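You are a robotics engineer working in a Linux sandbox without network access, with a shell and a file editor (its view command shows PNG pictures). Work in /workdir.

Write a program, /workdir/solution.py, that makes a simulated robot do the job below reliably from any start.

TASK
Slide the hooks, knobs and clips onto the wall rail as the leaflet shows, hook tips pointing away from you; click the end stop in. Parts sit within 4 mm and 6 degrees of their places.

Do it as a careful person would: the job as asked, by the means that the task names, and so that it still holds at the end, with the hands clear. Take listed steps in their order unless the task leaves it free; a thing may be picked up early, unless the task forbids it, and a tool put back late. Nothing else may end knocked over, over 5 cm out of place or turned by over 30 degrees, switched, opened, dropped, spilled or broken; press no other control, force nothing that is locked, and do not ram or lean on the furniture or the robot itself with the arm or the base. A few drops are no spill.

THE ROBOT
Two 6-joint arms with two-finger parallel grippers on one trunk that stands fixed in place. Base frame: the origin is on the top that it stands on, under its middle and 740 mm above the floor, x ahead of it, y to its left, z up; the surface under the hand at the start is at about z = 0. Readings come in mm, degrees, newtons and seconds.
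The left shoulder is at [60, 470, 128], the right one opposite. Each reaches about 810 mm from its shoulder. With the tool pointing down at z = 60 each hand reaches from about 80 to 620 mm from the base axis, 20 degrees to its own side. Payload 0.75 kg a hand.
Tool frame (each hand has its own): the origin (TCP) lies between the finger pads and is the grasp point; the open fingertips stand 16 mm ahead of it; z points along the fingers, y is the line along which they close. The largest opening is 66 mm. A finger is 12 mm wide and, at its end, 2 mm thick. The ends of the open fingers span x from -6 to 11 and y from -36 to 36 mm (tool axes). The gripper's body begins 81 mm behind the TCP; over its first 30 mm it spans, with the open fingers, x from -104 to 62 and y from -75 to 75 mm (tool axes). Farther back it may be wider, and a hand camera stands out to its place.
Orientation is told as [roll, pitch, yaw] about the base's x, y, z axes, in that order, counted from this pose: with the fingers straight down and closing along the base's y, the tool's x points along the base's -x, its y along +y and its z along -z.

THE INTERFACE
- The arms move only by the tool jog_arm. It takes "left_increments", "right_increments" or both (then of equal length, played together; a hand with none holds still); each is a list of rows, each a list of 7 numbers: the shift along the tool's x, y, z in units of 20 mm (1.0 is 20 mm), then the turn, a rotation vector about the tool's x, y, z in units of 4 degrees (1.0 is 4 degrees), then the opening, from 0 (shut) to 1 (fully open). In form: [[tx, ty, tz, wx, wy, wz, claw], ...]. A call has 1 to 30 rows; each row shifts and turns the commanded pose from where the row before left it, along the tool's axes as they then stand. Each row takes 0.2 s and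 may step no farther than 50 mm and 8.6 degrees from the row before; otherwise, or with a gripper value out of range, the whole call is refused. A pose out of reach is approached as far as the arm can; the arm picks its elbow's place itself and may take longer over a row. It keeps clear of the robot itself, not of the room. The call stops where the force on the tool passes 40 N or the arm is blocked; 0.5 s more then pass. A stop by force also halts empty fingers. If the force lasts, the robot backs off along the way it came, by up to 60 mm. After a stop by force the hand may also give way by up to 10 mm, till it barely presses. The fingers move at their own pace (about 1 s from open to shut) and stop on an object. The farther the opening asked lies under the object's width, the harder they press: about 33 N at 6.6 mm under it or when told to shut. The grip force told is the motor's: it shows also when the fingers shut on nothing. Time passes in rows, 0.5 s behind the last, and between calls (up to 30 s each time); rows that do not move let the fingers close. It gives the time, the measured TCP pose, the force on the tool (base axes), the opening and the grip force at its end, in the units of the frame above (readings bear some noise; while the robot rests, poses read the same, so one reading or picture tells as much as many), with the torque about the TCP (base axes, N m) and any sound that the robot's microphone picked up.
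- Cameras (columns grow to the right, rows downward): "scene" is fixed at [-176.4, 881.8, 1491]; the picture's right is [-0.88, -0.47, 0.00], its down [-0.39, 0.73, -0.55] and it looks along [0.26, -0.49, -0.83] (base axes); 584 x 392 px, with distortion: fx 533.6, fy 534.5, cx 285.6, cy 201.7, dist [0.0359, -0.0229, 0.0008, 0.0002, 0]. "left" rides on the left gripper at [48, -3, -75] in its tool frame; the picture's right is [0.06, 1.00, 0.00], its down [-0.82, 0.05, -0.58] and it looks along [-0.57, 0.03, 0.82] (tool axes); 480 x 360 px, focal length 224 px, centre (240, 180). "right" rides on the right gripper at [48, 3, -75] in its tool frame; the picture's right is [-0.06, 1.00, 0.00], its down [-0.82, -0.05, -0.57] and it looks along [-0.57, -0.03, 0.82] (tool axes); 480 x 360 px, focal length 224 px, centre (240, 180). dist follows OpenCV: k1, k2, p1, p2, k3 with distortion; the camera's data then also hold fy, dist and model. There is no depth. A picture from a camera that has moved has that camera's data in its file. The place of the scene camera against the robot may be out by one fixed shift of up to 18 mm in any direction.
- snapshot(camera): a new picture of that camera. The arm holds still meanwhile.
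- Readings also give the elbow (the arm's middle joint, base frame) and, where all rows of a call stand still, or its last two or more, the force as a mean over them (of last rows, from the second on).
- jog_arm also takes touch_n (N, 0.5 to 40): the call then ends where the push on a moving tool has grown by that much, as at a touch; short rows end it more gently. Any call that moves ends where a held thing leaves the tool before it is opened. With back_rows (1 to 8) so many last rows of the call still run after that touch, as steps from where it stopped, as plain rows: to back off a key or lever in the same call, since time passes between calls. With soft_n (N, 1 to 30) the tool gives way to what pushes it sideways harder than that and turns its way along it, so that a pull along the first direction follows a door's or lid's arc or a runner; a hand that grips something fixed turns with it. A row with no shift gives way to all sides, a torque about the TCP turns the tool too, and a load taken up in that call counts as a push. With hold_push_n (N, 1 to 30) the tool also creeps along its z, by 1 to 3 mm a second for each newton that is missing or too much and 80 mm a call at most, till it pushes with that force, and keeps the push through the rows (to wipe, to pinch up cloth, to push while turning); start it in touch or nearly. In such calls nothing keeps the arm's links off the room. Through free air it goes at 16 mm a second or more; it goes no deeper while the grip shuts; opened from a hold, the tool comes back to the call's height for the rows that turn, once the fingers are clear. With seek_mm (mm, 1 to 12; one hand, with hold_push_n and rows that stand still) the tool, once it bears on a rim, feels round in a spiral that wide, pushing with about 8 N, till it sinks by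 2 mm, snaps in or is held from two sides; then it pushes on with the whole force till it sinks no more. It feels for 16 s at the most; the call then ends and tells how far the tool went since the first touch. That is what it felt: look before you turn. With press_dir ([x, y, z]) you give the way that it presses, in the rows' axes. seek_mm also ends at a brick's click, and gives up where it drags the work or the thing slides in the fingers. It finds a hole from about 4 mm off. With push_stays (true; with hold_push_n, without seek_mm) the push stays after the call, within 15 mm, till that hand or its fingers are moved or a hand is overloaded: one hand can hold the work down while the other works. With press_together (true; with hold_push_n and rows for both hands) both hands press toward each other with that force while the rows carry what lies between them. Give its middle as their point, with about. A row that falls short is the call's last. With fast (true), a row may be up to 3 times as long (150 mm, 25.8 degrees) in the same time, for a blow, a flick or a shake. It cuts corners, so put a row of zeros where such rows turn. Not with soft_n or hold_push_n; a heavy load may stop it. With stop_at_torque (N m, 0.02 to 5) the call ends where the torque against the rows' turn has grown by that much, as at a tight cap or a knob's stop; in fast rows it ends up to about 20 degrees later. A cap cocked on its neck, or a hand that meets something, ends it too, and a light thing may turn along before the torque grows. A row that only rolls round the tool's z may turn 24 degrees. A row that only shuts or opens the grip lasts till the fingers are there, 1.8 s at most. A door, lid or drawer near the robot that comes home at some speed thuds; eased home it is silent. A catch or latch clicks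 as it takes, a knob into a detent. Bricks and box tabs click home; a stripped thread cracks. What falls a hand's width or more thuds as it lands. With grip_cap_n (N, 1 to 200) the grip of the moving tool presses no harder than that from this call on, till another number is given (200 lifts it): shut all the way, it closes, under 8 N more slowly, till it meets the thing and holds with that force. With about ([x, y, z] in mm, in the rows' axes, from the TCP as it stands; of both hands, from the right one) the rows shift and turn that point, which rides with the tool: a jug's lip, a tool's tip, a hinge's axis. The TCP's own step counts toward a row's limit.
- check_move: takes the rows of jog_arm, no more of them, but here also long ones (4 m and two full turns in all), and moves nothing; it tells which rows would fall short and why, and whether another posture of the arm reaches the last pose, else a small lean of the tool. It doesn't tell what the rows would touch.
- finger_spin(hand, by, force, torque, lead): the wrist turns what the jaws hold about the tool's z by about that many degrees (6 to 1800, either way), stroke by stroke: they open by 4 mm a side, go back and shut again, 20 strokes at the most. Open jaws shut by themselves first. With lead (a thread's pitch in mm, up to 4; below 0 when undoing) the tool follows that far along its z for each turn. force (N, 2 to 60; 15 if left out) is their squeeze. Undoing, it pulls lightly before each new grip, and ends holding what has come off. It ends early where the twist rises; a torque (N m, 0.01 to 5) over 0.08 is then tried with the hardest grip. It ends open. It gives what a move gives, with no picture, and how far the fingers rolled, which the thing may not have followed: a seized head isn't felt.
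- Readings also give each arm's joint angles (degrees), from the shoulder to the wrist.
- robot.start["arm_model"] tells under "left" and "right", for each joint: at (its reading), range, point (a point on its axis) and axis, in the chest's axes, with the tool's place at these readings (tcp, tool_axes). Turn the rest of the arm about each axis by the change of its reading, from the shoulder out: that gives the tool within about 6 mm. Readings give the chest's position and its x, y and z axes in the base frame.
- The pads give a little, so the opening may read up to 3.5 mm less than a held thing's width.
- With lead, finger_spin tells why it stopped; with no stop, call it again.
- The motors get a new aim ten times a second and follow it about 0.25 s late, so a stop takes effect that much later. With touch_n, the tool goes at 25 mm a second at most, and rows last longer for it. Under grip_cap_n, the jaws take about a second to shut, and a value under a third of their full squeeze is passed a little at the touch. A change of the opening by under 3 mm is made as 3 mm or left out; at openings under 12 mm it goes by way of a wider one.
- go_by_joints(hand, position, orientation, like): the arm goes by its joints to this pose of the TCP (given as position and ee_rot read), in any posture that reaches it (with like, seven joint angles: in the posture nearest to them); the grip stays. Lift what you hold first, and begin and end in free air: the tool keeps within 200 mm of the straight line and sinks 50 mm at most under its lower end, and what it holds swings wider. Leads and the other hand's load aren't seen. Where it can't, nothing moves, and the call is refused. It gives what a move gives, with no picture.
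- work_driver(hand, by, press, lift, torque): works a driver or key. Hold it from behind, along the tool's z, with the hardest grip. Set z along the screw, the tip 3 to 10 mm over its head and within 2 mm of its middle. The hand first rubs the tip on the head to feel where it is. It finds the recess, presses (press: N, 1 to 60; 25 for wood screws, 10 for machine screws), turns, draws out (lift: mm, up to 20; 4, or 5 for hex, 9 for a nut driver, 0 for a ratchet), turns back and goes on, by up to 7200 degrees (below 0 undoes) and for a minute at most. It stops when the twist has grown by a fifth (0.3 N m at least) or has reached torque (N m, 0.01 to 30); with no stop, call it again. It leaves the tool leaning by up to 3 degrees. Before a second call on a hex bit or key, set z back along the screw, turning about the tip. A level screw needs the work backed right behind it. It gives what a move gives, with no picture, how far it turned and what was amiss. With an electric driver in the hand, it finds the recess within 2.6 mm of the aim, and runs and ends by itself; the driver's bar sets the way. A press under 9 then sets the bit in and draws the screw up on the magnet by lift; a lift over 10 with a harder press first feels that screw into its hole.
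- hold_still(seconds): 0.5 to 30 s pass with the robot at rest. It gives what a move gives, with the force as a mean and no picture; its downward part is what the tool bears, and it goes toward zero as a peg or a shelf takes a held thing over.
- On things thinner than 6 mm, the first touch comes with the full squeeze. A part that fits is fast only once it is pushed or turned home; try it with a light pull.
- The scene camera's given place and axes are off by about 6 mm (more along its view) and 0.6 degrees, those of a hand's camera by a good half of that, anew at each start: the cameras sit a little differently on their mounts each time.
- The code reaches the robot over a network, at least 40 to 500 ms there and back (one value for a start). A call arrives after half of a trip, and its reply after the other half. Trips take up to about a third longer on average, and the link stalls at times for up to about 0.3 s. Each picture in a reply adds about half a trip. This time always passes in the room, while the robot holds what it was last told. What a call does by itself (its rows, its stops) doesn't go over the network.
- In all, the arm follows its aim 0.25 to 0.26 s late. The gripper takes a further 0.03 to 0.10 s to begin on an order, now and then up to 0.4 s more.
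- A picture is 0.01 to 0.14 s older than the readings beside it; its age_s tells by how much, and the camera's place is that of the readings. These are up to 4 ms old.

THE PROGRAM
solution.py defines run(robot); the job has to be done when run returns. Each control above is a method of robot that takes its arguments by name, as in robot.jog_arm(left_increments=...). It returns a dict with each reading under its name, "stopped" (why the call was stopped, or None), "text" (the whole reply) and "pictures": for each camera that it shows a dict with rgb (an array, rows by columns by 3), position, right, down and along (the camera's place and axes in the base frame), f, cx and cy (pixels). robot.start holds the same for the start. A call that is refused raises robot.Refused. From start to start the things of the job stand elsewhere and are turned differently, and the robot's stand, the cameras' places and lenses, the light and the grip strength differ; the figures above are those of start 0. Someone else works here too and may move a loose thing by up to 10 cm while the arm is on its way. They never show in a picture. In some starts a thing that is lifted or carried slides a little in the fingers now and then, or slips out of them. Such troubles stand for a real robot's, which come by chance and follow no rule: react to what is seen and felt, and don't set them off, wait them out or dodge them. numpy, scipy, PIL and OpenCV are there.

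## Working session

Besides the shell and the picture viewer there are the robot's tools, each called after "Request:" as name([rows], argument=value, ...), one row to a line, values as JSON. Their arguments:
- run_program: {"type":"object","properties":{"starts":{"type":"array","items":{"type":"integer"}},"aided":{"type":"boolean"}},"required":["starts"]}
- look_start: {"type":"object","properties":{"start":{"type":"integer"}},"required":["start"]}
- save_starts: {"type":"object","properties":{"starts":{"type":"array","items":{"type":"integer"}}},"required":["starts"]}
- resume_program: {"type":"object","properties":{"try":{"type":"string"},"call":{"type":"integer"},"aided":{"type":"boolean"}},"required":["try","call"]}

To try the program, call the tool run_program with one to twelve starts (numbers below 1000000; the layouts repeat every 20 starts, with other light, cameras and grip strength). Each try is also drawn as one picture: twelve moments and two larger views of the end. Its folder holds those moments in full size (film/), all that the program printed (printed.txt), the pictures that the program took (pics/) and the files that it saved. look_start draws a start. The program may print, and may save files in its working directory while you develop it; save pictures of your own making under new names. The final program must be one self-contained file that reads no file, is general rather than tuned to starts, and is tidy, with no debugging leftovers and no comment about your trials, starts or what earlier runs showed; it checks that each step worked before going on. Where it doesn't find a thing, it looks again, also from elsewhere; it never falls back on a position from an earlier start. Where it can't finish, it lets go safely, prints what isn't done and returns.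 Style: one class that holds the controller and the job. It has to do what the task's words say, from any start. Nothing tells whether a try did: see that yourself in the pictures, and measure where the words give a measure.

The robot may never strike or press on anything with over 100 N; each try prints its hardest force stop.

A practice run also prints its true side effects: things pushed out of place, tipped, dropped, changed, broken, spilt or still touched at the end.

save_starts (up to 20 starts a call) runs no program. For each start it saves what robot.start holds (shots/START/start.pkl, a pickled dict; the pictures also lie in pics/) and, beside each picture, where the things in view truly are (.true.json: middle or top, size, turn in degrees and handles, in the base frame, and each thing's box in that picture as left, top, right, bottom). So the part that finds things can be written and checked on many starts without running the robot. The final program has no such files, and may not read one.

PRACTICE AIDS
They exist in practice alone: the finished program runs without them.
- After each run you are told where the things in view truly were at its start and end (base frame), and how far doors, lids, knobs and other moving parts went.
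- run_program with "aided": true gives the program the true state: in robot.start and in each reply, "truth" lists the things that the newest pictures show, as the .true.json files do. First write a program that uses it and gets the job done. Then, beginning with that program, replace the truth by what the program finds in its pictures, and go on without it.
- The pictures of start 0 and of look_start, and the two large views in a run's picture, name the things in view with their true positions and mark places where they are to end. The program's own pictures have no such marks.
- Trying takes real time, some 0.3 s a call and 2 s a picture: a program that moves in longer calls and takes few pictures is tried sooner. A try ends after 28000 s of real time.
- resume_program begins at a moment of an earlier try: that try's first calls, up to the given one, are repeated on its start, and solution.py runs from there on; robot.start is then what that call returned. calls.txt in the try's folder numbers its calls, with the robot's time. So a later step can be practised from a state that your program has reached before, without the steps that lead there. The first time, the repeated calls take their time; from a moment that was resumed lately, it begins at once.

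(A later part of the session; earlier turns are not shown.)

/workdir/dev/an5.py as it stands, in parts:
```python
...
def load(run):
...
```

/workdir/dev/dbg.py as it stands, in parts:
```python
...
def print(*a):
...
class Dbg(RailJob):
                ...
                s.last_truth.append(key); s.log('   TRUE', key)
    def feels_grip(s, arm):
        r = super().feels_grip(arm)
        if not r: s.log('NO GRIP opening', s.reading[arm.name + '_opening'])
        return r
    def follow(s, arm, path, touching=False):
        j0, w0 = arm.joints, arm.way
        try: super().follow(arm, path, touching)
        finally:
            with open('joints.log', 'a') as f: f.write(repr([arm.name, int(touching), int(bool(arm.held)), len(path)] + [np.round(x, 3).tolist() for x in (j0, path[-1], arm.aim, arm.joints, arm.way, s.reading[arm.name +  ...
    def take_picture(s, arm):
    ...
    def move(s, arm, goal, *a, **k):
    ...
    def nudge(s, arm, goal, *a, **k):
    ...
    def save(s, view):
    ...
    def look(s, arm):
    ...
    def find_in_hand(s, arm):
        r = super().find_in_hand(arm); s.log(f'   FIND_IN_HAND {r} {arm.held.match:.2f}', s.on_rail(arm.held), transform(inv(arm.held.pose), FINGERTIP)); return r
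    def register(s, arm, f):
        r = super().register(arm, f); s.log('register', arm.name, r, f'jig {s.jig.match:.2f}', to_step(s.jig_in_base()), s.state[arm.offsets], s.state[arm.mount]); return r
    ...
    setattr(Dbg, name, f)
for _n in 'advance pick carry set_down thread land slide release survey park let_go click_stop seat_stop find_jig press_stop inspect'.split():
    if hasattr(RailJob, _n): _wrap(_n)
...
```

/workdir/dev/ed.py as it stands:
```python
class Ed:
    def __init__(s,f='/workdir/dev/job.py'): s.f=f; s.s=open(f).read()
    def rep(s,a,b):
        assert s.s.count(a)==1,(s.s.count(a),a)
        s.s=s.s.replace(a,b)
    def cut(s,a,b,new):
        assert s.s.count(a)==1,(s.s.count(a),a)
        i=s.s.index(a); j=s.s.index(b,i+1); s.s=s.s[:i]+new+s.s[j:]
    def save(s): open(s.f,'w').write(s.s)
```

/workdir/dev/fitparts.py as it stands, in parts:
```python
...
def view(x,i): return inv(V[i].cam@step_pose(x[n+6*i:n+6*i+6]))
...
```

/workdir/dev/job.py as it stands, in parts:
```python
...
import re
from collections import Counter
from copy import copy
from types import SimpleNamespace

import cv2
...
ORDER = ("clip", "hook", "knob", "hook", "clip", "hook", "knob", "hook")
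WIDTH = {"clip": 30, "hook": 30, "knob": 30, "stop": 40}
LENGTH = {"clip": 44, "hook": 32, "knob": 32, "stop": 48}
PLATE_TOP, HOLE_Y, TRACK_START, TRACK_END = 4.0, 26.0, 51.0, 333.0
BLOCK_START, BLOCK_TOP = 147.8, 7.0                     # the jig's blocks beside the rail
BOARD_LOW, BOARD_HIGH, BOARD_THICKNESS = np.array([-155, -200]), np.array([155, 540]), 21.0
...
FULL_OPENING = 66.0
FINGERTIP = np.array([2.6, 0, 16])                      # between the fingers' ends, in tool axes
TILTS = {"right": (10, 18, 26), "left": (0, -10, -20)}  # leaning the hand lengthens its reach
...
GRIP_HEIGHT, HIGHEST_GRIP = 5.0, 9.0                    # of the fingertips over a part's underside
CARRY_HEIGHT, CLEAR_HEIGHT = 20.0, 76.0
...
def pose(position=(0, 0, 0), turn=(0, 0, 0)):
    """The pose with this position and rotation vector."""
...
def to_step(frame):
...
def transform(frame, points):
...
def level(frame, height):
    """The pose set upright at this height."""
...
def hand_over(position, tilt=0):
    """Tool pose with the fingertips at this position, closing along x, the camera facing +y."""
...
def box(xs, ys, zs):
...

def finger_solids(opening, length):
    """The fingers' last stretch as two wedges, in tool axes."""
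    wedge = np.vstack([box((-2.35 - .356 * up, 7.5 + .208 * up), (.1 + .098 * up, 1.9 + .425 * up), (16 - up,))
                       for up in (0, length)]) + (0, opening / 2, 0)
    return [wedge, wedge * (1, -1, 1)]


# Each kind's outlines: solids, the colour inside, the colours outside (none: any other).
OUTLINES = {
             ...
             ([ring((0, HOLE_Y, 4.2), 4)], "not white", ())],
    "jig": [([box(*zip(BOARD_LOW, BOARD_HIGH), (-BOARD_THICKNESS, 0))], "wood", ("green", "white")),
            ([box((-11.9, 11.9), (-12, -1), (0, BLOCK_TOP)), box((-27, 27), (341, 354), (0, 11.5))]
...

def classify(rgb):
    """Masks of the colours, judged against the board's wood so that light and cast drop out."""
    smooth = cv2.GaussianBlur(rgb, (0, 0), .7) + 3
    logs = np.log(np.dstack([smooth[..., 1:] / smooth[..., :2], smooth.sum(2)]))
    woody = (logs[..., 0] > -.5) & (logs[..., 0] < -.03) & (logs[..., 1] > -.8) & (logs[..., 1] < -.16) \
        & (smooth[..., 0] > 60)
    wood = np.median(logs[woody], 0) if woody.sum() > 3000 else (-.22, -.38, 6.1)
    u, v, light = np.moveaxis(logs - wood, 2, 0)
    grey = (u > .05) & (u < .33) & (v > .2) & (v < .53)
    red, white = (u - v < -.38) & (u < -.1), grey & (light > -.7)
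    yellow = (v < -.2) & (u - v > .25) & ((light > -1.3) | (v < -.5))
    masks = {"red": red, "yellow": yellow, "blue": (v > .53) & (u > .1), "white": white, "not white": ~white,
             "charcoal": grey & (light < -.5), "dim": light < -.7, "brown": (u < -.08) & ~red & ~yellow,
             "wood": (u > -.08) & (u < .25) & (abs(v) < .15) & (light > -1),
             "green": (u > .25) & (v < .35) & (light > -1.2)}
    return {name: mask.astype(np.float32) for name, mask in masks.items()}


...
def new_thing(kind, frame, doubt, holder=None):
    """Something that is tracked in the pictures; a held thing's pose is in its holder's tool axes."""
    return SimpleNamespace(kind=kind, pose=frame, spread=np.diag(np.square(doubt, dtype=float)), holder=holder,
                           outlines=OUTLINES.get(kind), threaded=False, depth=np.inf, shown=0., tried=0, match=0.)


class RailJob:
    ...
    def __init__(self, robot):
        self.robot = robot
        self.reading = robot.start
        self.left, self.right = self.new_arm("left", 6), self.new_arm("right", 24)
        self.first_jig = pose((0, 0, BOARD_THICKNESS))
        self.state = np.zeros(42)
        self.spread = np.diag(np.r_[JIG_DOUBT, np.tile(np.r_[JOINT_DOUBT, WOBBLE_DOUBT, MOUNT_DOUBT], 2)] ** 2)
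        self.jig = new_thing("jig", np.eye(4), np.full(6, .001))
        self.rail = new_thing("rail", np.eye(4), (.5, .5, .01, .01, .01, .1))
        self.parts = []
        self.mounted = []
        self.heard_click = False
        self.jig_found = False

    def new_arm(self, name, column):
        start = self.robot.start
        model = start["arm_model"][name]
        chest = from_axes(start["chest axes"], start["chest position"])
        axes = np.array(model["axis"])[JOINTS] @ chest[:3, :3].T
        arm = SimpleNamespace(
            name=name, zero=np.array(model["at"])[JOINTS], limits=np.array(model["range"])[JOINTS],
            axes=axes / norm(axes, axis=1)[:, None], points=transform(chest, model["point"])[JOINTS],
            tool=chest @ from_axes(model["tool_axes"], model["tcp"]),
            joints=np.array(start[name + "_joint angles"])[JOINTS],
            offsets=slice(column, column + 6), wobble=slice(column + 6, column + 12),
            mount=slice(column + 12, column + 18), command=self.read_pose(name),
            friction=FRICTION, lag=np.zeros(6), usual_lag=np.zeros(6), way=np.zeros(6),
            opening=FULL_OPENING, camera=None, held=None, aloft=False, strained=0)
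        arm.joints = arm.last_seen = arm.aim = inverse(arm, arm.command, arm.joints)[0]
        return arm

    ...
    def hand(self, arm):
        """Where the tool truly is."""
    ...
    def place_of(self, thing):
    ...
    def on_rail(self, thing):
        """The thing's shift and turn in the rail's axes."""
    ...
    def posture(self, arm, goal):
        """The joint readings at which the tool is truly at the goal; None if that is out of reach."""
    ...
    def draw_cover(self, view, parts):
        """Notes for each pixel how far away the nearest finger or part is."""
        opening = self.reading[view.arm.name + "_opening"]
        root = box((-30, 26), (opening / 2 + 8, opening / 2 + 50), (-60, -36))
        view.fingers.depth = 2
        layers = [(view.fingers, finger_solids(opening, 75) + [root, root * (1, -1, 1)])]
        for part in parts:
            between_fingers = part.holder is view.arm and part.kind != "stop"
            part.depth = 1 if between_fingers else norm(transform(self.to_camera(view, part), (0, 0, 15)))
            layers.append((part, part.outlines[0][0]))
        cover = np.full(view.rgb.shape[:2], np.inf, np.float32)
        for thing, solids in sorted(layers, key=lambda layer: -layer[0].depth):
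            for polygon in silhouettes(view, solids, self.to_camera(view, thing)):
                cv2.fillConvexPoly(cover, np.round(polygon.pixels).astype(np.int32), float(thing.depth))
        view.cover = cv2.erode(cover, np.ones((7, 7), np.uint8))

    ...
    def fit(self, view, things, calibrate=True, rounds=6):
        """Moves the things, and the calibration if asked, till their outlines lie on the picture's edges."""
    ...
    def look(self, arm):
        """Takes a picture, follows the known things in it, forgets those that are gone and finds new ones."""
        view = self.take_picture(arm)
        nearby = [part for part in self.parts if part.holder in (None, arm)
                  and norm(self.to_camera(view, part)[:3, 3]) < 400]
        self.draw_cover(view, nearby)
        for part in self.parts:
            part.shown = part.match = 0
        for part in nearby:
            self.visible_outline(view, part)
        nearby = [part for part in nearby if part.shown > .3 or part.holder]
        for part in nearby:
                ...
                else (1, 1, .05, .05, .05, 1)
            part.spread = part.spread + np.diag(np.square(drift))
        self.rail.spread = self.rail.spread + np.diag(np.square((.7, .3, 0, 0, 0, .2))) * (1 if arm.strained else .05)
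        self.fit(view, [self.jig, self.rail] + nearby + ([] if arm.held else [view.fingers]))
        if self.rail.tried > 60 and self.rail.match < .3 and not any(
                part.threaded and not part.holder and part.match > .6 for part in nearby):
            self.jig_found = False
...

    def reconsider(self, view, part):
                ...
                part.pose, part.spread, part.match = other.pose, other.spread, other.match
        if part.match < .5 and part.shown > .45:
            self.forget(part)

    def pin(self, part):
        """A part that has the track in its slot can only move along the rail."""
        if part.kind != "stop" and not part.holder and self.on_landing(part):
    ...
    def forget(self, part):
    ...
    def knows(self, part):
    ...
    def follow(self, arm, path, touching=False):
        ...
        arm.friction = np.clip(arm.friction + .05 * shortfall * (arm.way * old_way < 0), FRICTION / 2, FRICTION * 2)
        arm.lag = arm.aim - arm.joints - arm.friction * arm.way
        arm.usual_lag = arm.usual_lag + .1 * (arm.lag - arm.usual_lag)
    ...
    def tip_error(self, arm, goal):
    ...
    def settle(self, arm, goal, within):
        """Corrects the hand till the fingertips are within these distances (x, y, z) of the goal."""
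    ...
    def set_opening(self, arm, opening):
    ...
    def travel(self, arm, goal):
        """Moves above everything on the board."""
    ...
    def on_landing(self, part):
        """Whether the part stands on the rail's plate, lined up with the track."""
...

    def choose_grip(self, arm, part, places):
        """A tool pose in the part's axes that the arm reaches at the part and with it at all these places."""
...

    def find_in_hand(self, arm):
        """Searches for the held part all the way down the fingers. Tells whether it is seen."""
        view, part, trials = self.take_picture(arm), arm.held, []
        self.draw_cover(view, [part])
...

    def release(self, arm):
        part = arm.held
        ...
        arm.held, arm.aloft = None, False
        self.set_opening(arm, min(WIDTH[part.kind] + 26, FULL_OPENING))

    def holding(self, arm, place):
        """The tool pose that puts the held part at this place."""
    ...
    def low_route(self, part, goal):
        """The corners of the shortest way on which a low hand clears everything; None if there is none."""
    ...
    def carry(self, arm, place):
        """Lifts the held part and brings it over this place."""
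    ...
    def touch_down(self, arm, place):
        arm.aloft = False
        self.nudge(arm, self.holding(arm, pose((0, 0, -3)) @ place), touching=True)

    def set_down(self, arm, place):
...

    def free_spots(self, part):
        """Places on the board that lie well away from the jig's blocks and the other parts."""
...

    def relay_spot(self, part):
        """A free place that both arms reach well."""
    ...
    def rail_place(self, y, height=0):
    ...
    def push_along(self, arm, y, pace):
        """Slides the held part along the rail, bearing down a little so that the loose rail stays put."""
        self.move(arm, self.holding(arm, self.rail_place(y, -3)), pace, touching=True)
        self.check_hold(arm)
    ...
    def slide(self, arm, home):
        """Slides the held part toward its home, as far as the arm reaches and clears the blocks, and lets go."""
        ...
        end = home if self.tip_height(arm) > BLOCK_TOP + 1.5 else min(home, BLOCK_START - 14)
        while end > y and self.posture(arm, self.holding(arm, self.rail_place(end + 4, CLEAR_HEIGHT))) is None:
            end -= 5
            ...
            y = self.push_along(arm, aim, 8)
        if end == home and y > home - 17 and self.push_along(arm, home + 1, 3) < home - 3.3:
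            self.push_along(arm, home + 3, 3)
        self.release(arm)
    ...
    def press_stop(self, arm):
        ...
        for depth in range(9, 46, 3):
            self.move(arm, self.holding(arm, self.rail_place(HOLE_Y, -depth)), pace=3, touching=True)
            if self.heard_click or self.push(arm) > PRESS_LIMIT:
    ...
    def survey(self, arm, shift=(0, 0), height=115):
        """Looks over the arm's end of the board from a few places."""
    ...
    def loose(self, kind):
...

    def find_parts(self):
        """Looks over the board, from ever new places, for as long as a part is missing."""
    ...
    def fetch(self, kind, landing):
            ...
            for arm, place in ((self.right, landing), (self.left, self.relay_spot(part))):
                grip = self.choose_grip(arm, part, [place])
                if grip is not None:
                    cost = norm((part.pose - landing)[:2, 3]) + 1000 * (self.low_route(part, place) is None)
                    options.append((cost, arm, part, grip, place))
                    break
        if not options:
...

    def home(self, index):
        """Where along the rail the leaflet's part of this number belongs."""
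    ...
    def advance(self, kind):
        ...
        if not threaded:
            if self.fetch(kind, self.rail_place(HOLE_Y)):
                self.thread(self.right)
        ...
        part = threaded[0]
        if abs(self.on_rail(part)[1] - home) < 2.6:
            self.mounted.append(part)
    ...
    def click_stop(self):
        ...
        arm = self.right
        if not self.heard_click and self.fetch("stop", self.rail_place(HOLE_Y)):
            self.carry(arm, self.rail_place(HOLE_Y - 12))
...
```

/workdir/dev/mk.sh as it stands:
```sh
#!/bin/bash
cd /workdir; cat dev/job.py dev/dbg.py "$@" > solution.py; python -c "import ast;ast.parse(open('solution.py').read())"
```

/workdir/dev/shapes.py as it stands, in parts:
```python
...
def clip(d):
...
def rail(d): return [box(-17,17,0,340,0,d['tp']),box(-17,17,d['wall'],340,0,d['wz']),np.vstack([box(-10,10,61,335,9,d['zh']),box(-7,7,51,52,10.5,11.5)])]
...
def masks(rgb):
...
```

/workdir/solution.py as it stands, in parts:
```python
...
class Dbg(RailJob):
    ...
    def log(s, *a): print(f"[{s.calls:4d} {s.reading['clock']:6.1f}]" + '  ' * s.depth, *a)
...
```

```bash
cd /workdir; sed -n 1095,1146p runs/017_start3/printed.txt | cut -c1-230
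```

```text
[ 667  842.0]     move left [-60. 380. 115.] err [-0.3  0.3  1.2] [0.4 0.1 0.2] F [3.4, -1.6, 1.0] lag [-0.1 -0.2  0.1  0.1  0.2  0.1]
[ 668  842.0]     LOOK 280 left 0.11s shift [ 0.4  0.3 -0.2  0.   0.  -0.1] jig 0.79 rail 0.95/42 [1.2 0.5 0.3] J [ 11.1 -25.9  -5.3] fing 0.99
[ 668  842.0]   SURVEY right  150
[ 668  842.0]     PARK left
[ 669  844.4]       move left [-46.  510.  198.1] err [-2.2  1.9 -0. ] [0.4 0.5 0. ] F [-0.2, -0.2, -1.4] lag [ 0.4  0.4 -0.6 -0.3  0.5  0.5]
[ 670  847.6]     move right [ 25.  90. 150.] err [-2.3  3.1 -2.9] [0.4 0.2 0.2] F [-3.1, -5.2, -1.7] lag [ 0.   0.3 -1.3 -0.   1.   0.1]
[ 671  847.6]     LOOK 281 right 0.19s shift [-0.2 -0.5 -1.5 -0.1 -0.  -0. ] jig 0.76 rail 1.00/35 [1.2 0.5 0.3] J [ 11.1 -25.7  -5.4] fing 1.00 | hook 0.96/1.00 [  0.5 132.7   0.3]
[ 672  849.9]     move right [ 85. -10. 150.] err [-0.7 -0.2 -4.9] [-0.6  0.3  0. ] F [5.2, 3.6, 1.9] lag [ 0.3 -0.1 -1.3 -0.3  0.6  0.5]
[ 673  849.9]     LOOK 282 right 0.13s shift [-0.2 -0.6 -0.3 -0.  -0.1 -0.1] jig 0.42 rail 0.83/82 [1.  0.5 0.3] J [ 11.1 -25.6  -5.4] fing 0.95
[ 674  852.2]     move right [  85. -120.  150.] err [-0.5  1.7 -0.5] [-0.6 -0.2  0.1] F [2.4, 1.4, 0.1] lag [ 0.4 -0.2 -0.6 -0.8 -0.   0.6]
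[ 675  852.2]     LOOK 283 right 0.10s shift [-1.6  0.2  0.5 -0.  -0.  -0.1] jig 0.51 rail 0.52/62 [0.9 0.5 0.3] J [ 11.  -25.7  -5.4] fing 0.82 | stop 0.90/1.00 [ 100.4 -112.9    0. ]
[ 676  854.4]     move right [ -35. -120.  150.] err [ 1.9 -2.1  2.3] [ 0.3 -0.3  0.1] F [2.6, 1.0, 0.8] lag [ 1.   0.4 -0.7 -0.7  0.3  1. ]
[ 677  854.4]     LOOK 284 right 0.28s shift [-0.   0.9 -0.3  0.1  0.  -0.1] jig 0.70 rail 0.46/72 [1.  0.5 0.3] J [ 11.1 -25.6  -5.4] fing 1.00
[ 678  856.8]     move right [-35. -10. 150.] err [-0.6  2.2 -0.6] [ 0.4  0.5 -0.2] F [-1.4, -2.9, -1.5] lag [ 0.2  0.  -0.4  0.1  0.3  0.3]
[ 679  856.8]     LOOK 285 right 0.16s shift [ 0.1  0.7 -0.2  0.1 -0.1  0.1] jig 0.76 rail 0.88/90 [1.1 0.6 0.3] J [ 11.2 -25.5  -5.4] fing 1.00
[ 679  856.8]   SURVEY left  150
[ 679  856.8]     PARK right
[ 680  859.7]       move right [ -41.5 -230.3  199.8] err [0.9 0.2 2.2] [ 0.7 -0.4  0.2] F [2.4, 0.9, 0.5] lag [ 0.7  0.6 -0.7 -0.6  0.7  0.6]
[ 681  862.3]     move left [-35. 270. 150.] err [-0.5 -2.1 -1.2] [ 0.1 -0.3  0.1] F [-2.5, 2.4, -0.7] lag [-0.3 -0.8  0.6  0.3 -0.2 -0.2]
[ 682  862.3]     LOOK 286 left 0.15s shift [ 0.1  0.1 -0.   0.   0.1 -0. ] jig 0.88 rail 1.00/2 [1.1 0.6 0.3] J [ 11.2 -25.5  -5.4] fing 1.00 | hook 0.95/0.91 [ -0.3 272.8   0.3] | knob 1.00/1.00 [ -0.1 240.4   0.3] | clip 0.96/0
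[ 683  865.0]     move left [ 85. 270. 150.] err [-0.2 -2.3 -0.7] [-0.2 -0.1 -0.1] F [-4.3, 3.9, -0.8] lag [-0.2 -1.3  1.6 -0.  -0.8 -0.3]
[ 684  865.0]     LOOK 287 left 0.14s shift [ 0.1 -0.6  0.7 -0.2 -0.1 -0.1] jig 0.65 rail 0.75/4 [1.1 0.6 0.3] J [ 11.1 -25.6  -5.4] fing 0.75
[ 685  867.6]     move left [ 85. 430. 150.] err [-0.5 -1.1 -2.7] [-0.5  0.1 -0.1] F [4.6, -2.5, 1.7] lag [-0.1 -0.9  0.4 -0.3 -0.2 -0.1]
[ 686  867.6]     LOOK 288 left 0.12s shift [ 0.1  0.2 -0.4 -0.1 -0.1  0. ] jig 0.96 rail 0.00/0 [1.1 0.6 0.3] J [ 11.1 -25.6  -5.4] fing 0.91
[ 687  869.9]     move left [-35. 430. 150.] err [-0.   1.1 -0.8] [ 0.1  0.3 -0.2] F [2.9, -1.4, 0.4] lag [ 0.2 -0.4 -0.  -0.3  0.3  0.1]
[ 688  869.9]     LOOK 289 left 0.12s shift [ 0.3  0.3 -0.6  0.1 -0.   0. ] jig 1.00 rail 0.00/0 [1.1 0.6 0.3] J [ 11.2 -25.6  -5.4] fing 1.00
[ 688  869.9]   SURVEY right  180
[ 689  872.8]     move right [-25.   0. 180.] err [-0.   0.7 -1.1] [-0.   0.3 -0. ] F [-2.0, -2.5, -2.1] lag [ 0.4  0.  -0.5 -0.2  0.3  0.5]
[ 690  872.8]     LOOK 290 right 0.15s shift [-0.3  0.3 -0.1  0.  -0.  -0. ] jig 0.70 rail 0.88/88 [1.1 0.5 0.3] J [ 11.2 -25.6  -5.4] fing 0.99
[ 691  875.1]     move right [  35. -100.  180.] err [-1.2  1.  -1.1] [-0.7 -0.   0.2] F [2.9, 1.3, 0.4] lag [ 0.5 -0.2 -0.4 -0.7 -0.2  0.4]
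[ 692  875.1]     LOOK 291 right 0.10s shift [-0.4 -0.3 -0.3 -0.  -0.  -0. ] jig 0.66 rail 0.56/75 [1.1 0.5 0.3] J [ 11.2 -25.6  -5.4] fing 0.94
[ 693  877.3]     move right [  35. -210.  180.] err [ 0.5 -0.4 -0.5] [-0.1 -0.5 -0.2] F [4.7, 0.7, 1.2] lag [ 0.9 -0.1 -0.6 -1.1  0.1  1.2]
[ 694  877.3]     LOOK 292 right 0.31s shift [-1.3 -0.1  0.1  0.   0.  -0. ] jig 0.63 rail 0.37/67 [1.1 0.6 0.3] J [ 11.1 -25.7  -5.4] fing 0.98
[ 695  879.7]     move right [ -85. -210.  180.] err [-0.9 -4.2  1.6] [ 0.5 -0.2  0. ] F [3.1, 0.2, 1.1] lag [ 1.5  0.9 -1.1 -0.8  0.2  1.5]
[ 696  879.7]     LOOK 293 right 0.26s shift [ 0.   0.2 -0.1  0.1  0.  -0.1] jig 0.61 rail 0.45/69 [1.2 0.6 0.3] J [ 11.2 -25.7  -5.4] fing 0.92
[ 697  882.1]     move right [ -85. -100.  180.] err [-1.1 -0.8 -0. ] [ 0.6  0.4 -0.1] F [-1.7, -1.7, -0.3] lag [ 0.4  0.8 -1.2  0.1  0.5  0.5]
[ 698  882.1]     LOOK 294 right 0.09s shift [-0.1  0.4  0.3 -0.  -0.1 -0.1] jig 0.68 rail 0.56/77 [1.3 0.6 0.3] J [ 11.2 -25.7  -5.4] fing 1.00
[ 698  882.1]   SURVEY left  180
[ 698  882.1]     PARK right
[ 699  884.3]       move right [ -41.5 -230.2  199.8] err [ 2.9 -0.8 -1.7] [ 0.2 -0.4  0.2] F [-1.8, -1.1, -1.2] lag [ 1.1  0.2 -1.  -0.6  0.9  1. ]
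[ 700  887.1]     move left [-85. 180. 180.] err [ 0.6  0.9 -0.7] [ 0.2 -0.2  0.1] F [-2.9, 4.1, -2.0] lag [ 0.  -0.5  0.1  0.2  0.   0.2]
[ 701  887.1]     LOOK 295 left 0.18s shift [ 0.1 -0.1  0.4  0.2 -0.  -0. ] jig 0.94 rail 0.90/10 [1.3 0.6 0.3] J [ 11.2 -25.6  -5.4] fing 0.99 | knob 0.98/1.00 [-101.   148.9    0.6]
[ 702  889.6]     move left [ 35. 180. 180.] err [  2.8  -2.3 -10.8] [-0.7 -0.7  0.1] F [3.0, -2.9, -0.3] lag [ 0.1 -3.6  4.  -0.1 -1.7  0.1]
[ 703  889.6]     LOOK 296 left 0.32s shift [ 1.8 -2.8 -1.1  0.   0.3  0.1] jig 0.53 rail 0.65/17 [1.2 0.6 0.3] J [ 10.9 -25.4  -5.3] fing 0.79 | clip 0.96/1.00 [  0.2 171.3   0.3] | hook 0.91/0.97 [  0.  208.8   0.3]
[ 703  889.6]          LOST knob [-100.4  148.8   -0.1    0.1    0.     0.5] 0.28/1.00
[ 704  892.9]     move left [ 35. 340. 180.] err [-1.4  0.1 -1.3] [ 0.1  0.3 -0.1] F [3.3, -2.0, 1.1] lag [-0.  -0.5 -0.2 -0.2  0.5 -0.1]
[ 705  892.9]     LOOK 297 left 0.11s shift [-1.7  1.9  1.5 -0.4 -0.4 -0.2] jig 0.69 rail 0.92/13 [1.2 0.5 0.3] J [ 10.9 -25.5  -5.3] fing 0.78 | clip 0.98/1.00 [ -0.6 310.5   0.3]
[ 706  895.1]     move left [-85. 340. 180.] err [-0.9  1.7  0.4] [0.4 0.1 0.1] F [2.3, -3.6, 1.6] lag [-0.  -0.1 -0.3  0.1  0.4  0. ]
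[ 707  895.1]     LOOK 298 left 0.12s shift [ 0.3  0.5 -0.3  0.1 -0.1 -0.1] jig 0.78 rail 1.00/16 [1.2 0.5 0.3] J [ 11.  -25.5  -5.3] fing 0.92
Trying again: no knob is found within reach
[ 707  895.1] LET_GO left
[ 707  895.1] LET_GO right
```

View /workdir/runs/017_start3/v296.jpg

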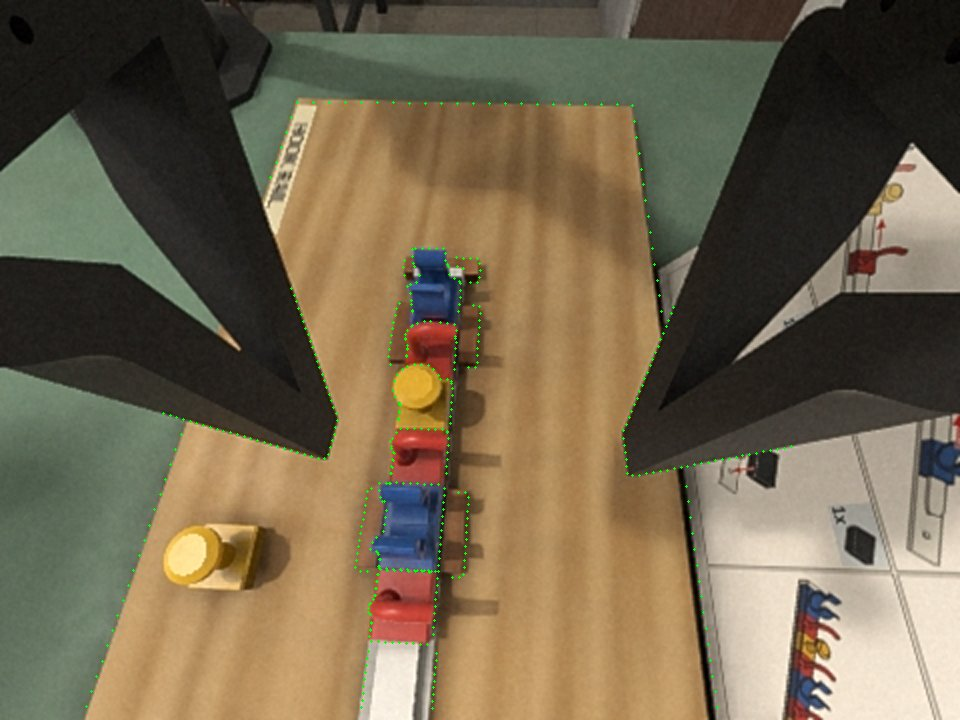

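```bash
cd /workdir; python - <<'E'
import pickle,re,glob,numpy as np
s=pickle.load(open('shots/0/start.pkl','rb'))
print(s['arm_model']['right']['range'], s['arm_model']['left']['range'])
from collections import defaultdict
d=defaultdict(list)
for f in glob.glob('runs/01[567]_*/printed.txt'):
    for l in open(f):
        m=re.search(r'held (\w+) ([\d.]+) rail-rel \[([^\]]*)\]',l)
        if m:
            v=[float(x) for x in m[3].split()]
            if abs(v[0])>5 or v[1]<45: d[m[1]].append(float(m[2]))
for k,v in d.items(): print(k,len(v),np.percentile(v,[1,3,10,50,90]))
E
grep -h "FIND_IN_HAND" -B1 runs/01[67]_*/printed.txt | cut -c1-150 | head -70
```

```text
[[-175.0, 175.0], [-104.0, 70.0], [0.0, 0.0], [2.0, 178.0], [-175.0, 175.0], [-105.0, 126.0], [-175.0, 175.0]] [[-175.0, 175.0], [-104.0, 70.0], [0.0, 0.0], [2.0, 178.0], [-175.0, 175.0], [-105.0, 126.0], [-175.0, 175.0]]
clip 234 [0.6033 0.6599 0.69   0.81   0.85  ]
hook 282 [0.7381 0.7643 0.81   0.86   0.89  ]
knob 172 [0.5913 0.6413 0.691  0.8    0.87  ]
stop 43 [0.72   0.7434 0.882  0.97   1.    ]
[ 254  343.1]            held knob 0.57 rail-rel [-0.4 27.4  5.2 -0.1  0.2 -0.2] tips in part [0.  2.5 3.6] op 29.3
[ 255  343.1]          FIND_IN_HAND True 0.64 [-0.4 27.5  5.1 -0.  -0.  -0.4] [-0.1  2.3  3.6]
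--
[ 237  293.3]          held knob 0.56 rail-rel [ 0.3 44.4  4.2  0.2 -0.1 -0.1] tips in part [0.2 3.  4.3] op 29.2
[ 238  293.3]        FIND_IN_HAND True 0.66 [ 0.3 45.7  3.5  2.3  0.2 -0.6] [0.4 1.1 5.1]
--
[ 240  295.7]          held knob 0.57 rail-rel [ 0.1 57.1  4.4 -0.5 -0.2 -0.7] tips in part [0.4 2.  4.5] op 29.2
[ 241  295.7]        FIND_IN_HAND True 0.66 [ 0.7 55.4  5.1 -2.3 -0.5 -0.5] [0.2 3.  4.4]
--
[ 856 1094.4]          held knob 0.48 rail-rel [ 0.  58.8  3.7  1.1 -0.3  0.1] tips in part [0.  3.1 7.6] op 29.2
[ 857 1094.4]        FIND_IN_HAND True 0.59 [-0.6 59.5  3.8  1.7  0.3 -0.4] [0.3 2.  8.5]
```

```bash
cd /workdir; ls runs/017_start3/pics | wc -l; ls runs/017_start3/pics | sed -n 585,600p; cat dev/masks.py; grep -n "snapshot" runs/017_start3/calls.txt | sed -n 296p
```

```text
1528
1525_right.json
1525_right.png
1528_left.json
1528_left.png
1530_left.json
1530_left.png
1532_left.json
1532_left.png
1534_left.json
1534_left.png
1537_right.json
1537_right.png
1539_right.json
1539_right.png
1541_right.json
1541_right.png
import sys,cv2,numpy as np
sys.path.insert(0,'/workdir/dev')
from job import classify
COL={'wood':(120,170,210),'dim':(60,60,60),'white':(255,255,255),'charcoal':(130,130,130),'green':(0,140,0),'brown':(40,70,130),'red':(0,0,255),'yellow':(0,230,255),'blue':(255,60,0)}
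def mk(f,s=1.33):
    bgr=cv2.imread(f); m=classify(bgr[:,:,::-1].astype(np.float32))
    o=np.zeros_like(bgr)
    for k,c in COL.items(): o[m[k]>0]=c
    return np.vstack([cv2.resize(x,None,fx=s,fy=s,interpolation=cv2.INTER_CUBIC if x is bgr else cv2.INTER_NEAREST) for x in (bgr,o)])
if __name__=='__main__':
    cv2.imwrite('/workdir/z.png',np.hstack([mk(f) for f in sys.argv[1:]]))
703:703 889.7 s snapshot
```

```bash
cd /workdir; ls runs/017_start3/pics | grep -E "^70[0-9]_"; python - <<'E'
import sys,cv2,numpy as np,glob
sys.path.insert(0,'dev')
f=glob.glob('runs/017_start3/pics/703_*.png')[0]
rgb=cv2.imread(f)[:,:,::-1].astype(np.float32)
smooth = cv2.GaussianBlur(rgb, (0, 0), .7) + 3
logs = np.log(np.dstack([smooth[..., 1:] / smooth[..., :2], smooth.sum(2)]))
woody = (logs[..., 0] > -.5) & (logs[..., 0] < -.03) & (logs[..., 1] > -.8) & (logs[..., 1] < -.16) & (smooth[..., 0] > 60)
wood=np.median(logs[woody],0); print(wood)
L=logs-wood
for name,(x,y) in dict(top=(190,555),base=(235,533),base2=(225,580),side=(255,560),label=(285,190),wood=(130,640),wood2=(300,620),wood3=(560,250)).items():
    c,r=479-x//2,359-y//2
    print(name,rgb[r,c],L[r,c].round(2))
E
```

```text
700_left.json
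700_left.png
704_right.json
704_right.png
706_right.json
706_right.png
708_right.json
708_right.pngTraceback (most recent call last):
  File "<stdin>", line 3, in <module>
IndexError: list index out of range
```

```bash
cd /workdir; python - <<'E'
import sys,cv2,numpy as np,glob,os
fs=sorted(glob.glob('runs/017_start3/pics/*.png'),key=lambda f:int(os.path.basename(f).split('_')[0]))
ref=cv2.resize(cv2.imread('runs/017_start3/v296.jpg')[::-1,::-1],(480,360)).astype(float)
best=min(fs[280:320],key=lambda f:np.abs(cv2.resize(cv2.imread(f),(480,360))-ref).mean()); print(best)
rgb=cv2.imread(best)[:,:,::-1].astype(np.float32)
smooth = cv2.GaussianBlur(rgb, (0, 0), .7) + 3
logs = np.log(np.dstack([smooth[..., 1:] / smooth[..., :2], smooth.sum(2)]))
woody = (logs[..., 0] > -.5) & (logs[..., 0] < -.03) & (logs[..., 1] > -.8) & (logs[..., 1] < -.16) & (smooth[..., 0] > 60)
wood=np.median(logs[woody],0); print(wood)
L=logs-wood
for name,(x,y) in dict(top=(190,555),base=(235,533),base2=(225,580),side=(255,560),label=(285,190),wood=(130,640),wood2=(300,620),wood3=(560,250)).items():
    c,r=479-x//2,359-y//2
    print(name,rgb[r,c],L[r,c].round(2))
E
```

```text
runs/017_start3/pics/757_left.png
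[-0.23387769 -0.40518227  5.9913487 ]
top [251. 224. 147.] [ 0.12 -0.    0.46]
base [207. 168. 105.] [ 0.03 -0.06  0.17]
base2 [217. 180. 122.] [0.05 0.03 0.27]
side [72. 49.  8.] [-0.15 -1.21 -1.08]
label [184. 171. 141.] [0.16 0.21 0.2 ]
wood [198. 161. 108.] [0.03 0.02 0.17]
wood2 [195. 159. 109.] [0.03 0.04 0.17]
wood3 [169. 138.  90.] [ 0.03 -0.01  0.02]
```

```bash
cd /workdir; python - <<'E'
import re,glob,numpy as np
from collections import defaultdict
for f in sorted(glob.glob('runs/01[567]_*/printed.txt')):
    d=defaultdict(list); n=None
    for l in open(f):
        m=re.search(r'LOOK (\d+)',l)
        if m: n=int(m[1])
        m=re.search(r'held (\w+) ([\d.]+) rail-rel \[([^\]]*)\]',l)
        if m: d['held '+m[1]].append((float(m[2]),n))
        for m in re.finditer(r'\| (\w+) ([\d.]+)/([\d.]+)',l):
            if float(m[3])>.8: d[m[1]].append((float(m[2]),n))
    print(f[5:17], *[f"{k}: min {min(d[k])} med {np.median([x[0] for x in d[k]]):.2f};" for k in ('knob','held knob','hook','clip','stop') if d[k]])
E
```

```text
015_start0/p knob: min (0.74, 91) med 0.94; held knob: min (0.51, 99) med 0.68; hook: min (0.79, 176) med 0.95; clip: min (0.61, 181) med 0.90; stop: min (0.72, 231) med 0.89;
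016_start1/p knob: min (0.81, 92) med 0.94; held knob: min (0.48, 98) med 0.79; hook: min (0.73, 60) med 0.95; clip: min (0.58, 36) med 0.94; stop: min (0.73, 261) med 0.93;
016_start2/p knob: min (0.79, 230) med 0.93; held knob: min (0.51, 194) med 0.79; hook: min (0.58, 241) med 0.95; clip: min (0.8, 46) med 0.92; stop: min (0.68, 250) med 0.79;
016_start25/ knob: min (0.73, 120) med 0.92; held knob: min (0.41, 93) med 0.79; hook: min (0.82, 3) med 0.97; clip: min (0.65, 32) med 0.92; stop: min (0.77, 233) med 0.91;
016_start4/p knob: min (0.02, 121) med 0.93; held knob: min (0.48, 97) med 0.76; hook: min (0.7, 116) med 0.95; clip: min (0.65, 36) med 0.92;
016_start5/p knob: min (0.62, 103) med 0.95; held knob: min (0.43, 107) med 0.78; hook: min (0.77, 3) med 0.94; clip: min (0.67, 55) med 0.93;
016_start7/p knob: min (0.48, 113) med 0.97; held knob: min (0.61, 112) med 0.78; hook: min (0.18, 113) med 0.90; clip: min (0.78, 47) med 0.91;
017_start0/p knob: min (0.75, 107) med 0.94; held knob: min (0.4, 111) med 0.69; hook: min (0.69, 197) med 0.94; clip: min (0.78, 165) med 0.92; stop: min (0.78, 253) med 0.88;
017_start3/p knob: min (0.78, 156) med 0.96; held knob: min (0.35, 114) med 0.74; hook: min (0.06, 323) med 0.95; clip: min (0.02, 641) med 0.94; stop: min (0.83, 493) med 0.89;
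017_start4/p knob: min (0.81, 275) med 0.95; held knob: min (0.56, 113) med 0.77; hook: min (0.7, 131) med 0.93; clip: min (0.52, 73) med 0.92;
017_start5/p knob: min (0.05, 106) med 0.91; held knob: min (0.07, 101) med 0.74; hook: min (0.31, 74) med 0.95; clip: min (0.02, 74) med 0.91;
017_start6/p knob: min (0.8, 153) med 0.95; held knob: min (0.47, 111) med 0.79; hook: min (0.66, 257) med 0.93; clip: min (0.54, 194) med 0.94; stop: min (0.72, 333) med 0.93;
017_start7/p knob: min (0.67, 157) med 0.90; held knob: min (0.53, 112) med 0.77; hook: min (0.62, 285) med 0.87; clip: min (0.52, 74) med 0.90;
```

View /workdir/runs/017_start3/v097.jpg

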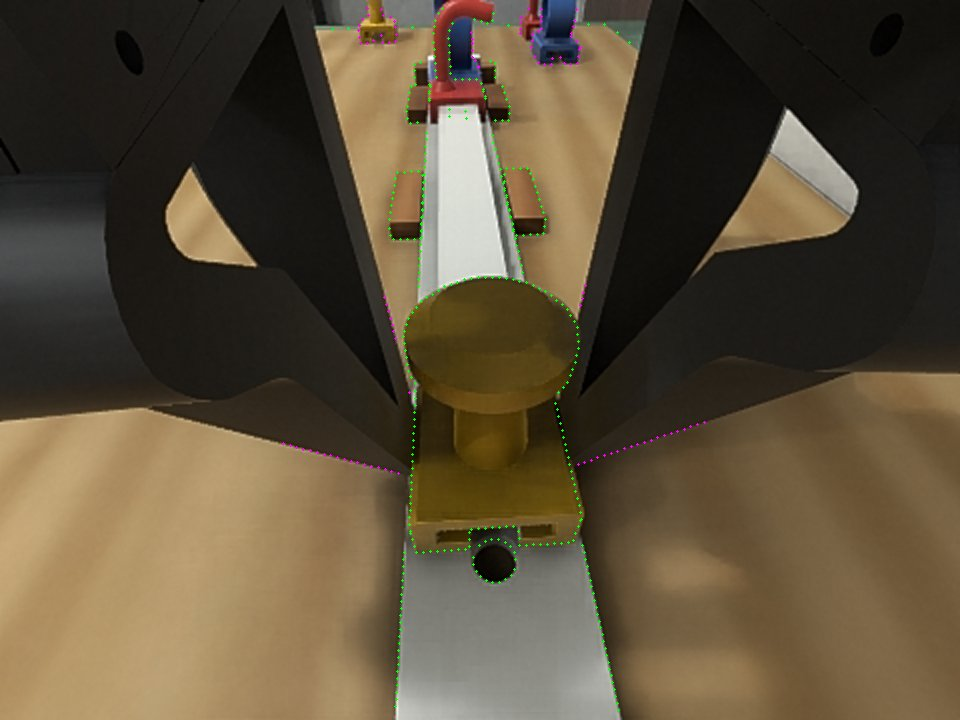

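```bash
cd /workdir; cp dev/job.py dev/job_v2.py; python - <<'E'
import sys; sys.path.insert(0,'dev')
from ed import Ed
e=Ed()
e.rep("4.0, 26.0, 51.0, 333.0","4.0, 26.0, 51.0, 332.0")
e.cut("def finger_solids(opening, length):","# Each kind's outlines",'''def finger_section(opening, up, count=2):
    """Points round a finger this far behind its end, in tool axes."""
    return box(np.linspace(-2.35 - .356 * up, 7.5 + .208 * up, count),
               (opening / 2 + .1 + .098 * up, opening / 2 + 1.9 + .425 * up), (16 - up,))


def finger_root(opening, count=2):
    return box(np.linspace(-30, 26, count), np.linspace(8, 50, count) + opening / 2, (-60, -36))


def both_fingers(points):
    return [points, points * (1, -1, 1)]


def finger_solids(opening, length):
    """The fingers' last stretch as two wedges."""
    return both_fingers(np.vstack([finger_section(opening, up) for up in (0, length)]))


def gripped_size(kind, grip):
    """The part's size along the line in which the fingers close."""
    return WIDTH[kind] if abs(grip[0, 1]) > .7 else LENGTH[kind]


def opening_for(kind, grip):
    return min(gripped_size(kind, grip) + 26, FULL_OPENING)


''')
e.rep("# Each kind's outlines: solids, the colour inside, the colours outside (none: any other).",
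      "# Each kind's outlines, its body first: solids, the colour inside, the colours outside (none: any other).")
e.cut('''    "jig": [([box(*zip''','''}


def classify''','''    "jig": [([box((-11.9, 11.9), (-12, -1), (0, BLOCK_TOP)), box((-27, 27), (341, 354), (0, 11.5))]
             + [box(xs, ys, (0, BLOCK_TOP)) for xs in ((-29, -18), (18, 29))
                for ys in ((BLOCK_START, 191.3), (273.1, 316.8))],
             "brown", ("wood",)),
            ([box(*zip(BOARD_LOW, BOARD_HIGH), (-BOARD_THICKNESS, 0))], "wood", ("green", "white"))],
''')
e.rep("threaded=False, depth=np.inf, shown=0., tried=0, match=0.)","threaded=False, regrips=0,\n                           depth=np.inf, shown=0., tried=0, match=0.)")
e.rep("""        self.mounted = []
""","""        self.mounted = []
        self.expected_count = len(ORDER) + 1
""")
e.rep("camera=None, held=None, aloft=False","camera=None, held=None, grip=None, aloft=False")
e.rep("""        root = box((-30, 26), (opening / 2 + 8, opening / 2 + 50), (-60, -36))
""","")
e.rep("finger_solids(opening, 75) + [root, root * (1, -1, 1)])]","finger_solids(opening, 75) + both_fingers(finger_root(opening)))]")
e.rep("(.7, .3, 0, 0, 0, .2)","(.7, .1, 0, 0, 0, .2)")
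e.rep("if self.rail.tried > 60 and self.rail.match < .3 and not any(","if self.rail.tried > 60 and max(self.rail.match, self.jig.match) < .3 and not any(")
e.rep("""        if part.match < .5 and part.shown > .45:
            self.forget(part)
""","""        if part.match < .5 and part.shown > .45:
            colour = view.masks[part.outlines[0][1]][view.cover == np.float32(part.depth)]
            if part.depth < 200 or colour.sum() <= .1 * colour.size:     # from afar, glare spoils an outline
                self.forget(part)
""")
e.rep("arm.lag = arm.aim - arm.joints - arm.friction * arm.way","arm.lag = np.clip(arm.aim - arm.joints - arm.friction * arm.way, -3, 3)")
e.cut("    def choose_grip(self, arm, part, places):","    def find_in_hand(self, arm):",'''    def clearance(self, part, grip):
        """How near the open fingers come to anything else on their way down to this grip."""
        opening = opening_for(part.kind, grip)
        finger = np.vstack([finger_section(opening, up, 7) for up in range(0, 56, 4)] + [finger_root(opening, 8)])
        points, gaps = transform(part.pose @ grip, np.vstack(both_fingers(finger))), []
        for other in [self.jig, self.rail] * (not self.on_landing(part)) + self.parts:
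            if other is not part:
                local = transform(inv(other.pose), points)
                for solid in other.outlines[0][0]:
                    beyond = np.maximum((solid.min(0) - local) * (1, 1, 0), local - solid.max(0))
                    gaps.append(norm(np.maximum(beyond, 0), axis=1).min())
        return min(gaps, default=np.inf)

    def choose_grip(self, arm, part, place, turns=(0, 180), margin=0):
        """A tool pose in the part's axes that clears the neighbours and is reached both there and at the place."""
        height = GRIP_HEIGHT + 2 * part.threaded
        for turn, shift, tilt in product(turns, (0, -6, 6), (0,) * (part.kind == "stop") + TILTS[arm.name]):
            grip = pose(turn=(0, 0, turn)) @ hand_over((0, shift + tilt / 4, height), tilt)
            if self.clearance(part, grip) >= margin and all(
                    self.posture(arm, pose((0, 0, lift)) @ where @ grip) is not None
                    for where in (part.pose, place) for lift in (CLEAR_HEIGHT, 0)):
                return grip
        return None

    def pick(self, arm, part, grip):
        """Comes down on the part, looking on the way, and grips it across its base."""
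        arm.opening, planned = opening_for(part.kind, grip), part.pose
        self.travel(arm, pose((0, 0, CLEAR_HEIGHT)) @ part.pose @ grip)
        for height, within in ((CLEAR_HEIGHT, None), (55, (3, 3, 6)), (20, (2, 2, 4)), (5, (1.2, 2, 2))):
            if within:
                goal = pose((0, 0, height)) @ part.pose @ grip
                self.move(arm, goal, pace=12)
                self.settle(arm, goal, within)
                if self.tip_error(arm, goal)[2] < -9:
                    raise RuntimeError(f"the fingers meet something over the {part.kind}")
            self.look(arm)
            if not self.knows(part) or part.match < .4 or norm(to_step(inv(planned) @ part.pose)) > 8:
                raise RuntimeError(f"the {part.kind} isn't where it was")
        self.settle(arm, part.pose @ grip, (2, 3, 1.5))
        error = self.tip_error(arm, part.pose @ grip)
        if (abs(error) > (4, 6, 3.5)).any():
            raise RuntimeError(f"the fingers don't get down beside the {part.kind}")
        arm.grip = pose(-(error @ part.pose[:3, :3]) * (0, 1, 1)) @ grip
        part.pose, part.holder, arm.held = inv(self.hand(arm)) @ part.pose, arm, part
        self.set_opening(arm, 0)
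        self.check_hold(arm)

    def check_hold(self, arm):
        """Makes sure by feel and by sight that the part sits well in the fingers, and updates how it sits."""
        part = arm.held
        if abs(self.reading[arm.name + "_opening"] + 1 - gripped_size(part.kind, arm.grip)) > 3:
            raise RuntimeError(f"the {part.kind} isn't gripped across its base")
        self.look(arm)
        if not part.threaded and part.match < (.6 if arm.aloft else .35) and not self.find_in_hand(arm):
            raise RuntimeError(f"the {part.kind} isn't seen in the fingers")
        if arm.aloft and transform(inv(part.pose), FINGERTIP)[2] > HIGHEST_GRIP + 4 * (part.kind == "stop"):
            raise RuntimeError(f"the {part.kind} has slid in the fingers")

''')
e.cut("        view, part, trials = self.take_picture(arm), arm.held, []","    def release(self, arm):",'''        view, part = self.take_picture(arm), arm.held
        self.draw_cover(view, [part])
        trials = [new_thing(part.kind, part.pose @ pose((0, 0, -slip)), (1.5, 4, 4, 10, 2, 2), arm)
                  for slip in (0, 6, 13, 20)]
        for trial in [part] + trials:
            trial.depth = part.depth
            self.fit(view, [trial], calibrate=False, rounds=8)
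        best = max(trials, key=lambda trial: trial.match)
        if best.match > max(part.match + .12, .45):
            part.pose, part.spread, part.match = best.pose, best.spread, best.match
        return part.match > .45

''')
e.rep("self.set_opening(arm, min(WIDTH[part.kind] + 26, FULL_OPENING))","self.set_opening(arm, opening_for(part.kind, arm.grip))")
e.rep("""        arm.aloft = False
        self.nudge(arm, self.holding(arm, pose((0, 0, -3)) @ place), touching=True)
""","""        arm.aloft, arm.grip = False, inv(arm.held.pose)
        self.nudge(arm, pose((0, 0, -3)) @ place @ arm.grip, touching=True)
""")
e.cut("    def free_spots(self, part):","    def relay_spot(self, part):",'''    def free_spots(self, part, near=(0, 0)):
        """Places on the board that lie well away from the rail and the other parts, the nearest first."""
        spots = [pose((x, y, 0)) for x in (-115, -100, -85, 85, 100) for y in range(-150, 500, 15)]
        return sorted((spot for spot in spots if all((abs(other.pose - spot)[:2, 3] > (82, 62)).any()
                                                     for other in self.parts if other is not part)),
                      key=lambda spot: norm(spot[:2, 3] - near))

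    def free_spot(self, arm):
        """The nearest free place for the held part that the arm reaches well."""
        spots = self.free_spots(arm.held, self.place_of(arm.held)[:2, 3])
        return next((spot for spot in spots
                     if self.posture(arm, self.holding(arm, level(spot, CLEAR_HEIGHT))) is not None), spots[0])

''')
e.rep("""        self.move(arm, self.holding(arm, self.rail_place(y, -3)), pace, touching=True)""",
      """        self.move(arm, self.rail_place(y, -3) @ arm.grip, pace, touching=True)""")
e.rep("self.posture(arm, self.holding(arm, self.rail_place(end + 4, CLEAR_HEIGHT))) is None","self.posture(arm, self.rail_place(end + 4, CLEAR_HEIGHT) @ arm.grip) is None")
e.rep("""self.push_along(arm, home + 1, 3) < home - 3.3:
            self.push_along(arm, home + 3, 3)""","""self.push_along(arm, home + 1.5, 3) < home - 2.5:
            self.push_along(arm, home + 3.5, 3)""")
e.rep("self.move(arm, self.holding(arm, self.rail_place(HOLE_Y, -depth)), pace=3, touching=True)","self.move(arm, self.rail_place(HOLE_Y, -depth) @ arm.grip, pace=3, touching=True)")
e.cut("    def find_parts(self):","    def home(self, index):",'''    def find_parts(self, kind):
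        """Looks over the board, from ever new places, if a part has gone missing or none of this kind is known."""
        for shift, height in (((0, 0), 115), ((25, 50), 150), ((-25, -40), 180)):
            for arm in (self.right, self.left):
                if len(self.parts) < self.expected_count or not self.loose(kind):
                    self.survey(arm, shift, height)
        self.expected_count = len(self.parts)

    def in_the_way(self, part):
        x, y = part.pose[:2, 3]
        return not part.threaded and abs(x) < 70 and -40 < y < TRACK_END + 45

    def plans(self, part, wanted, margin):
        """Ways to move a part on, with their costs: to the landing if it is wanted there, else to a free place."""
        landing = self.rail_place(HOLE_Y)
        ways = [(0, self.right, (0, 180), landing)] * wanted + [
            (300, self.left, (0, 180), self.relay_spot(part)),
            (2000, self.right, (0, 90, -90), self.free_spots(part, (-90, -30))[0]),
            (2000, self.left, (90, -90), self.relay_spot(part))]
        for cost, arm, turns, place in ways:
            grip = self.choose_grip(arm, part, place, turns, margin)
            if grip is not None:
                cost += norm((part.pose - landing)[:2, 3]) + 1000 * (self.low_route(part, place) is None)
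                return [SimpleNamespace(cost=cost, arm=arm, part=part, grip=grip, place=place, last=place is landing)]
        return []

    def fetch(self, kind):
        """Gets a part of this kind into the right hand, or does a step toward that. Tells whether it holds one."""
        self.find_parts(kind)
        for parts, margin in product((list(filter(self.in_the_way, self.parts)), self.loose(kind)), (5, 2, .5)):
            plans = [plan for part in parts for plan in self.plans(part, part.kind == kind, margin)]
            if plans:
                break
        else:
            raise RuntimeError(f"no {kind} is found that can be taken")
        plan = min(plans, key=lambda plan: plan.cost)
        self.pick(plan.arm, plan.part, plan.grip)
        if not plan.last:
            self.carry(plan.arm, plan.place)
            self.set_down(plan.arm, plan.place)
            self.look(plan.arm)
        return plan.last

''')
e.rep("if self.fetch(kind, self.rail_place(HOLE_Y)):","if self.fetch(kind):")
e.rep('self.fetch("stop", self.rail_place(HOLE_Y))','self.fetch("stop")')
e.rep("if abs(self.on_rail(part)[1] - home) < 2.6:","if self.on_rail(part)[1] > home - 2.5 - part.regrips:")
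e.rep("""            grip = self.choose_grip(arm, part, [place])
            if grip is not None:
                self.pick(arm, part, grip)
                self.slide(arm, home)
""","""            grip = self.choose_grip(arm, part, place)
            if grip is not None:
                self.pick(arm, part, grip)
                part.regrips += 1
                self.slide(arm, home)
""")
e.rep("from collections import Counter\nfrom copy import copy\n","from copy import copy\nfrom itertools import product\n")
e.save()
d=Ed('/workdir/dev/dbg.py')
d.cut("    def feels_grip(s, arm):","    def follow(s, arm","")
d.rep("    def register(s, arm, f):","""    def pick(s, arm, part, grip):
        s.log('PICK', arm.name, part.kind, to_step(part.pose)[[0, 1, 5]], 'tips', transform(grip, FINGERTIP), 'z axis', (grip[:3, 2] * 100).round(), 'y axis', grip[:3, 1].round(), f'clearance {s.clearance(part, grip):.1f}'); s.depth += 1
        try: super().pick(arm, part, grip)
        finally: s.depth -= 1
    def register(s, arm, f):""")
d.rep("'advance pick carry","'advance carry")
d.save()
E
dev/mk.sh; python -m pyflakes dev/job.py 2>/dev/null; python -c "
import sys; sys.path.insert(0,'dev'); import job"
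```

```text
(no output)
```

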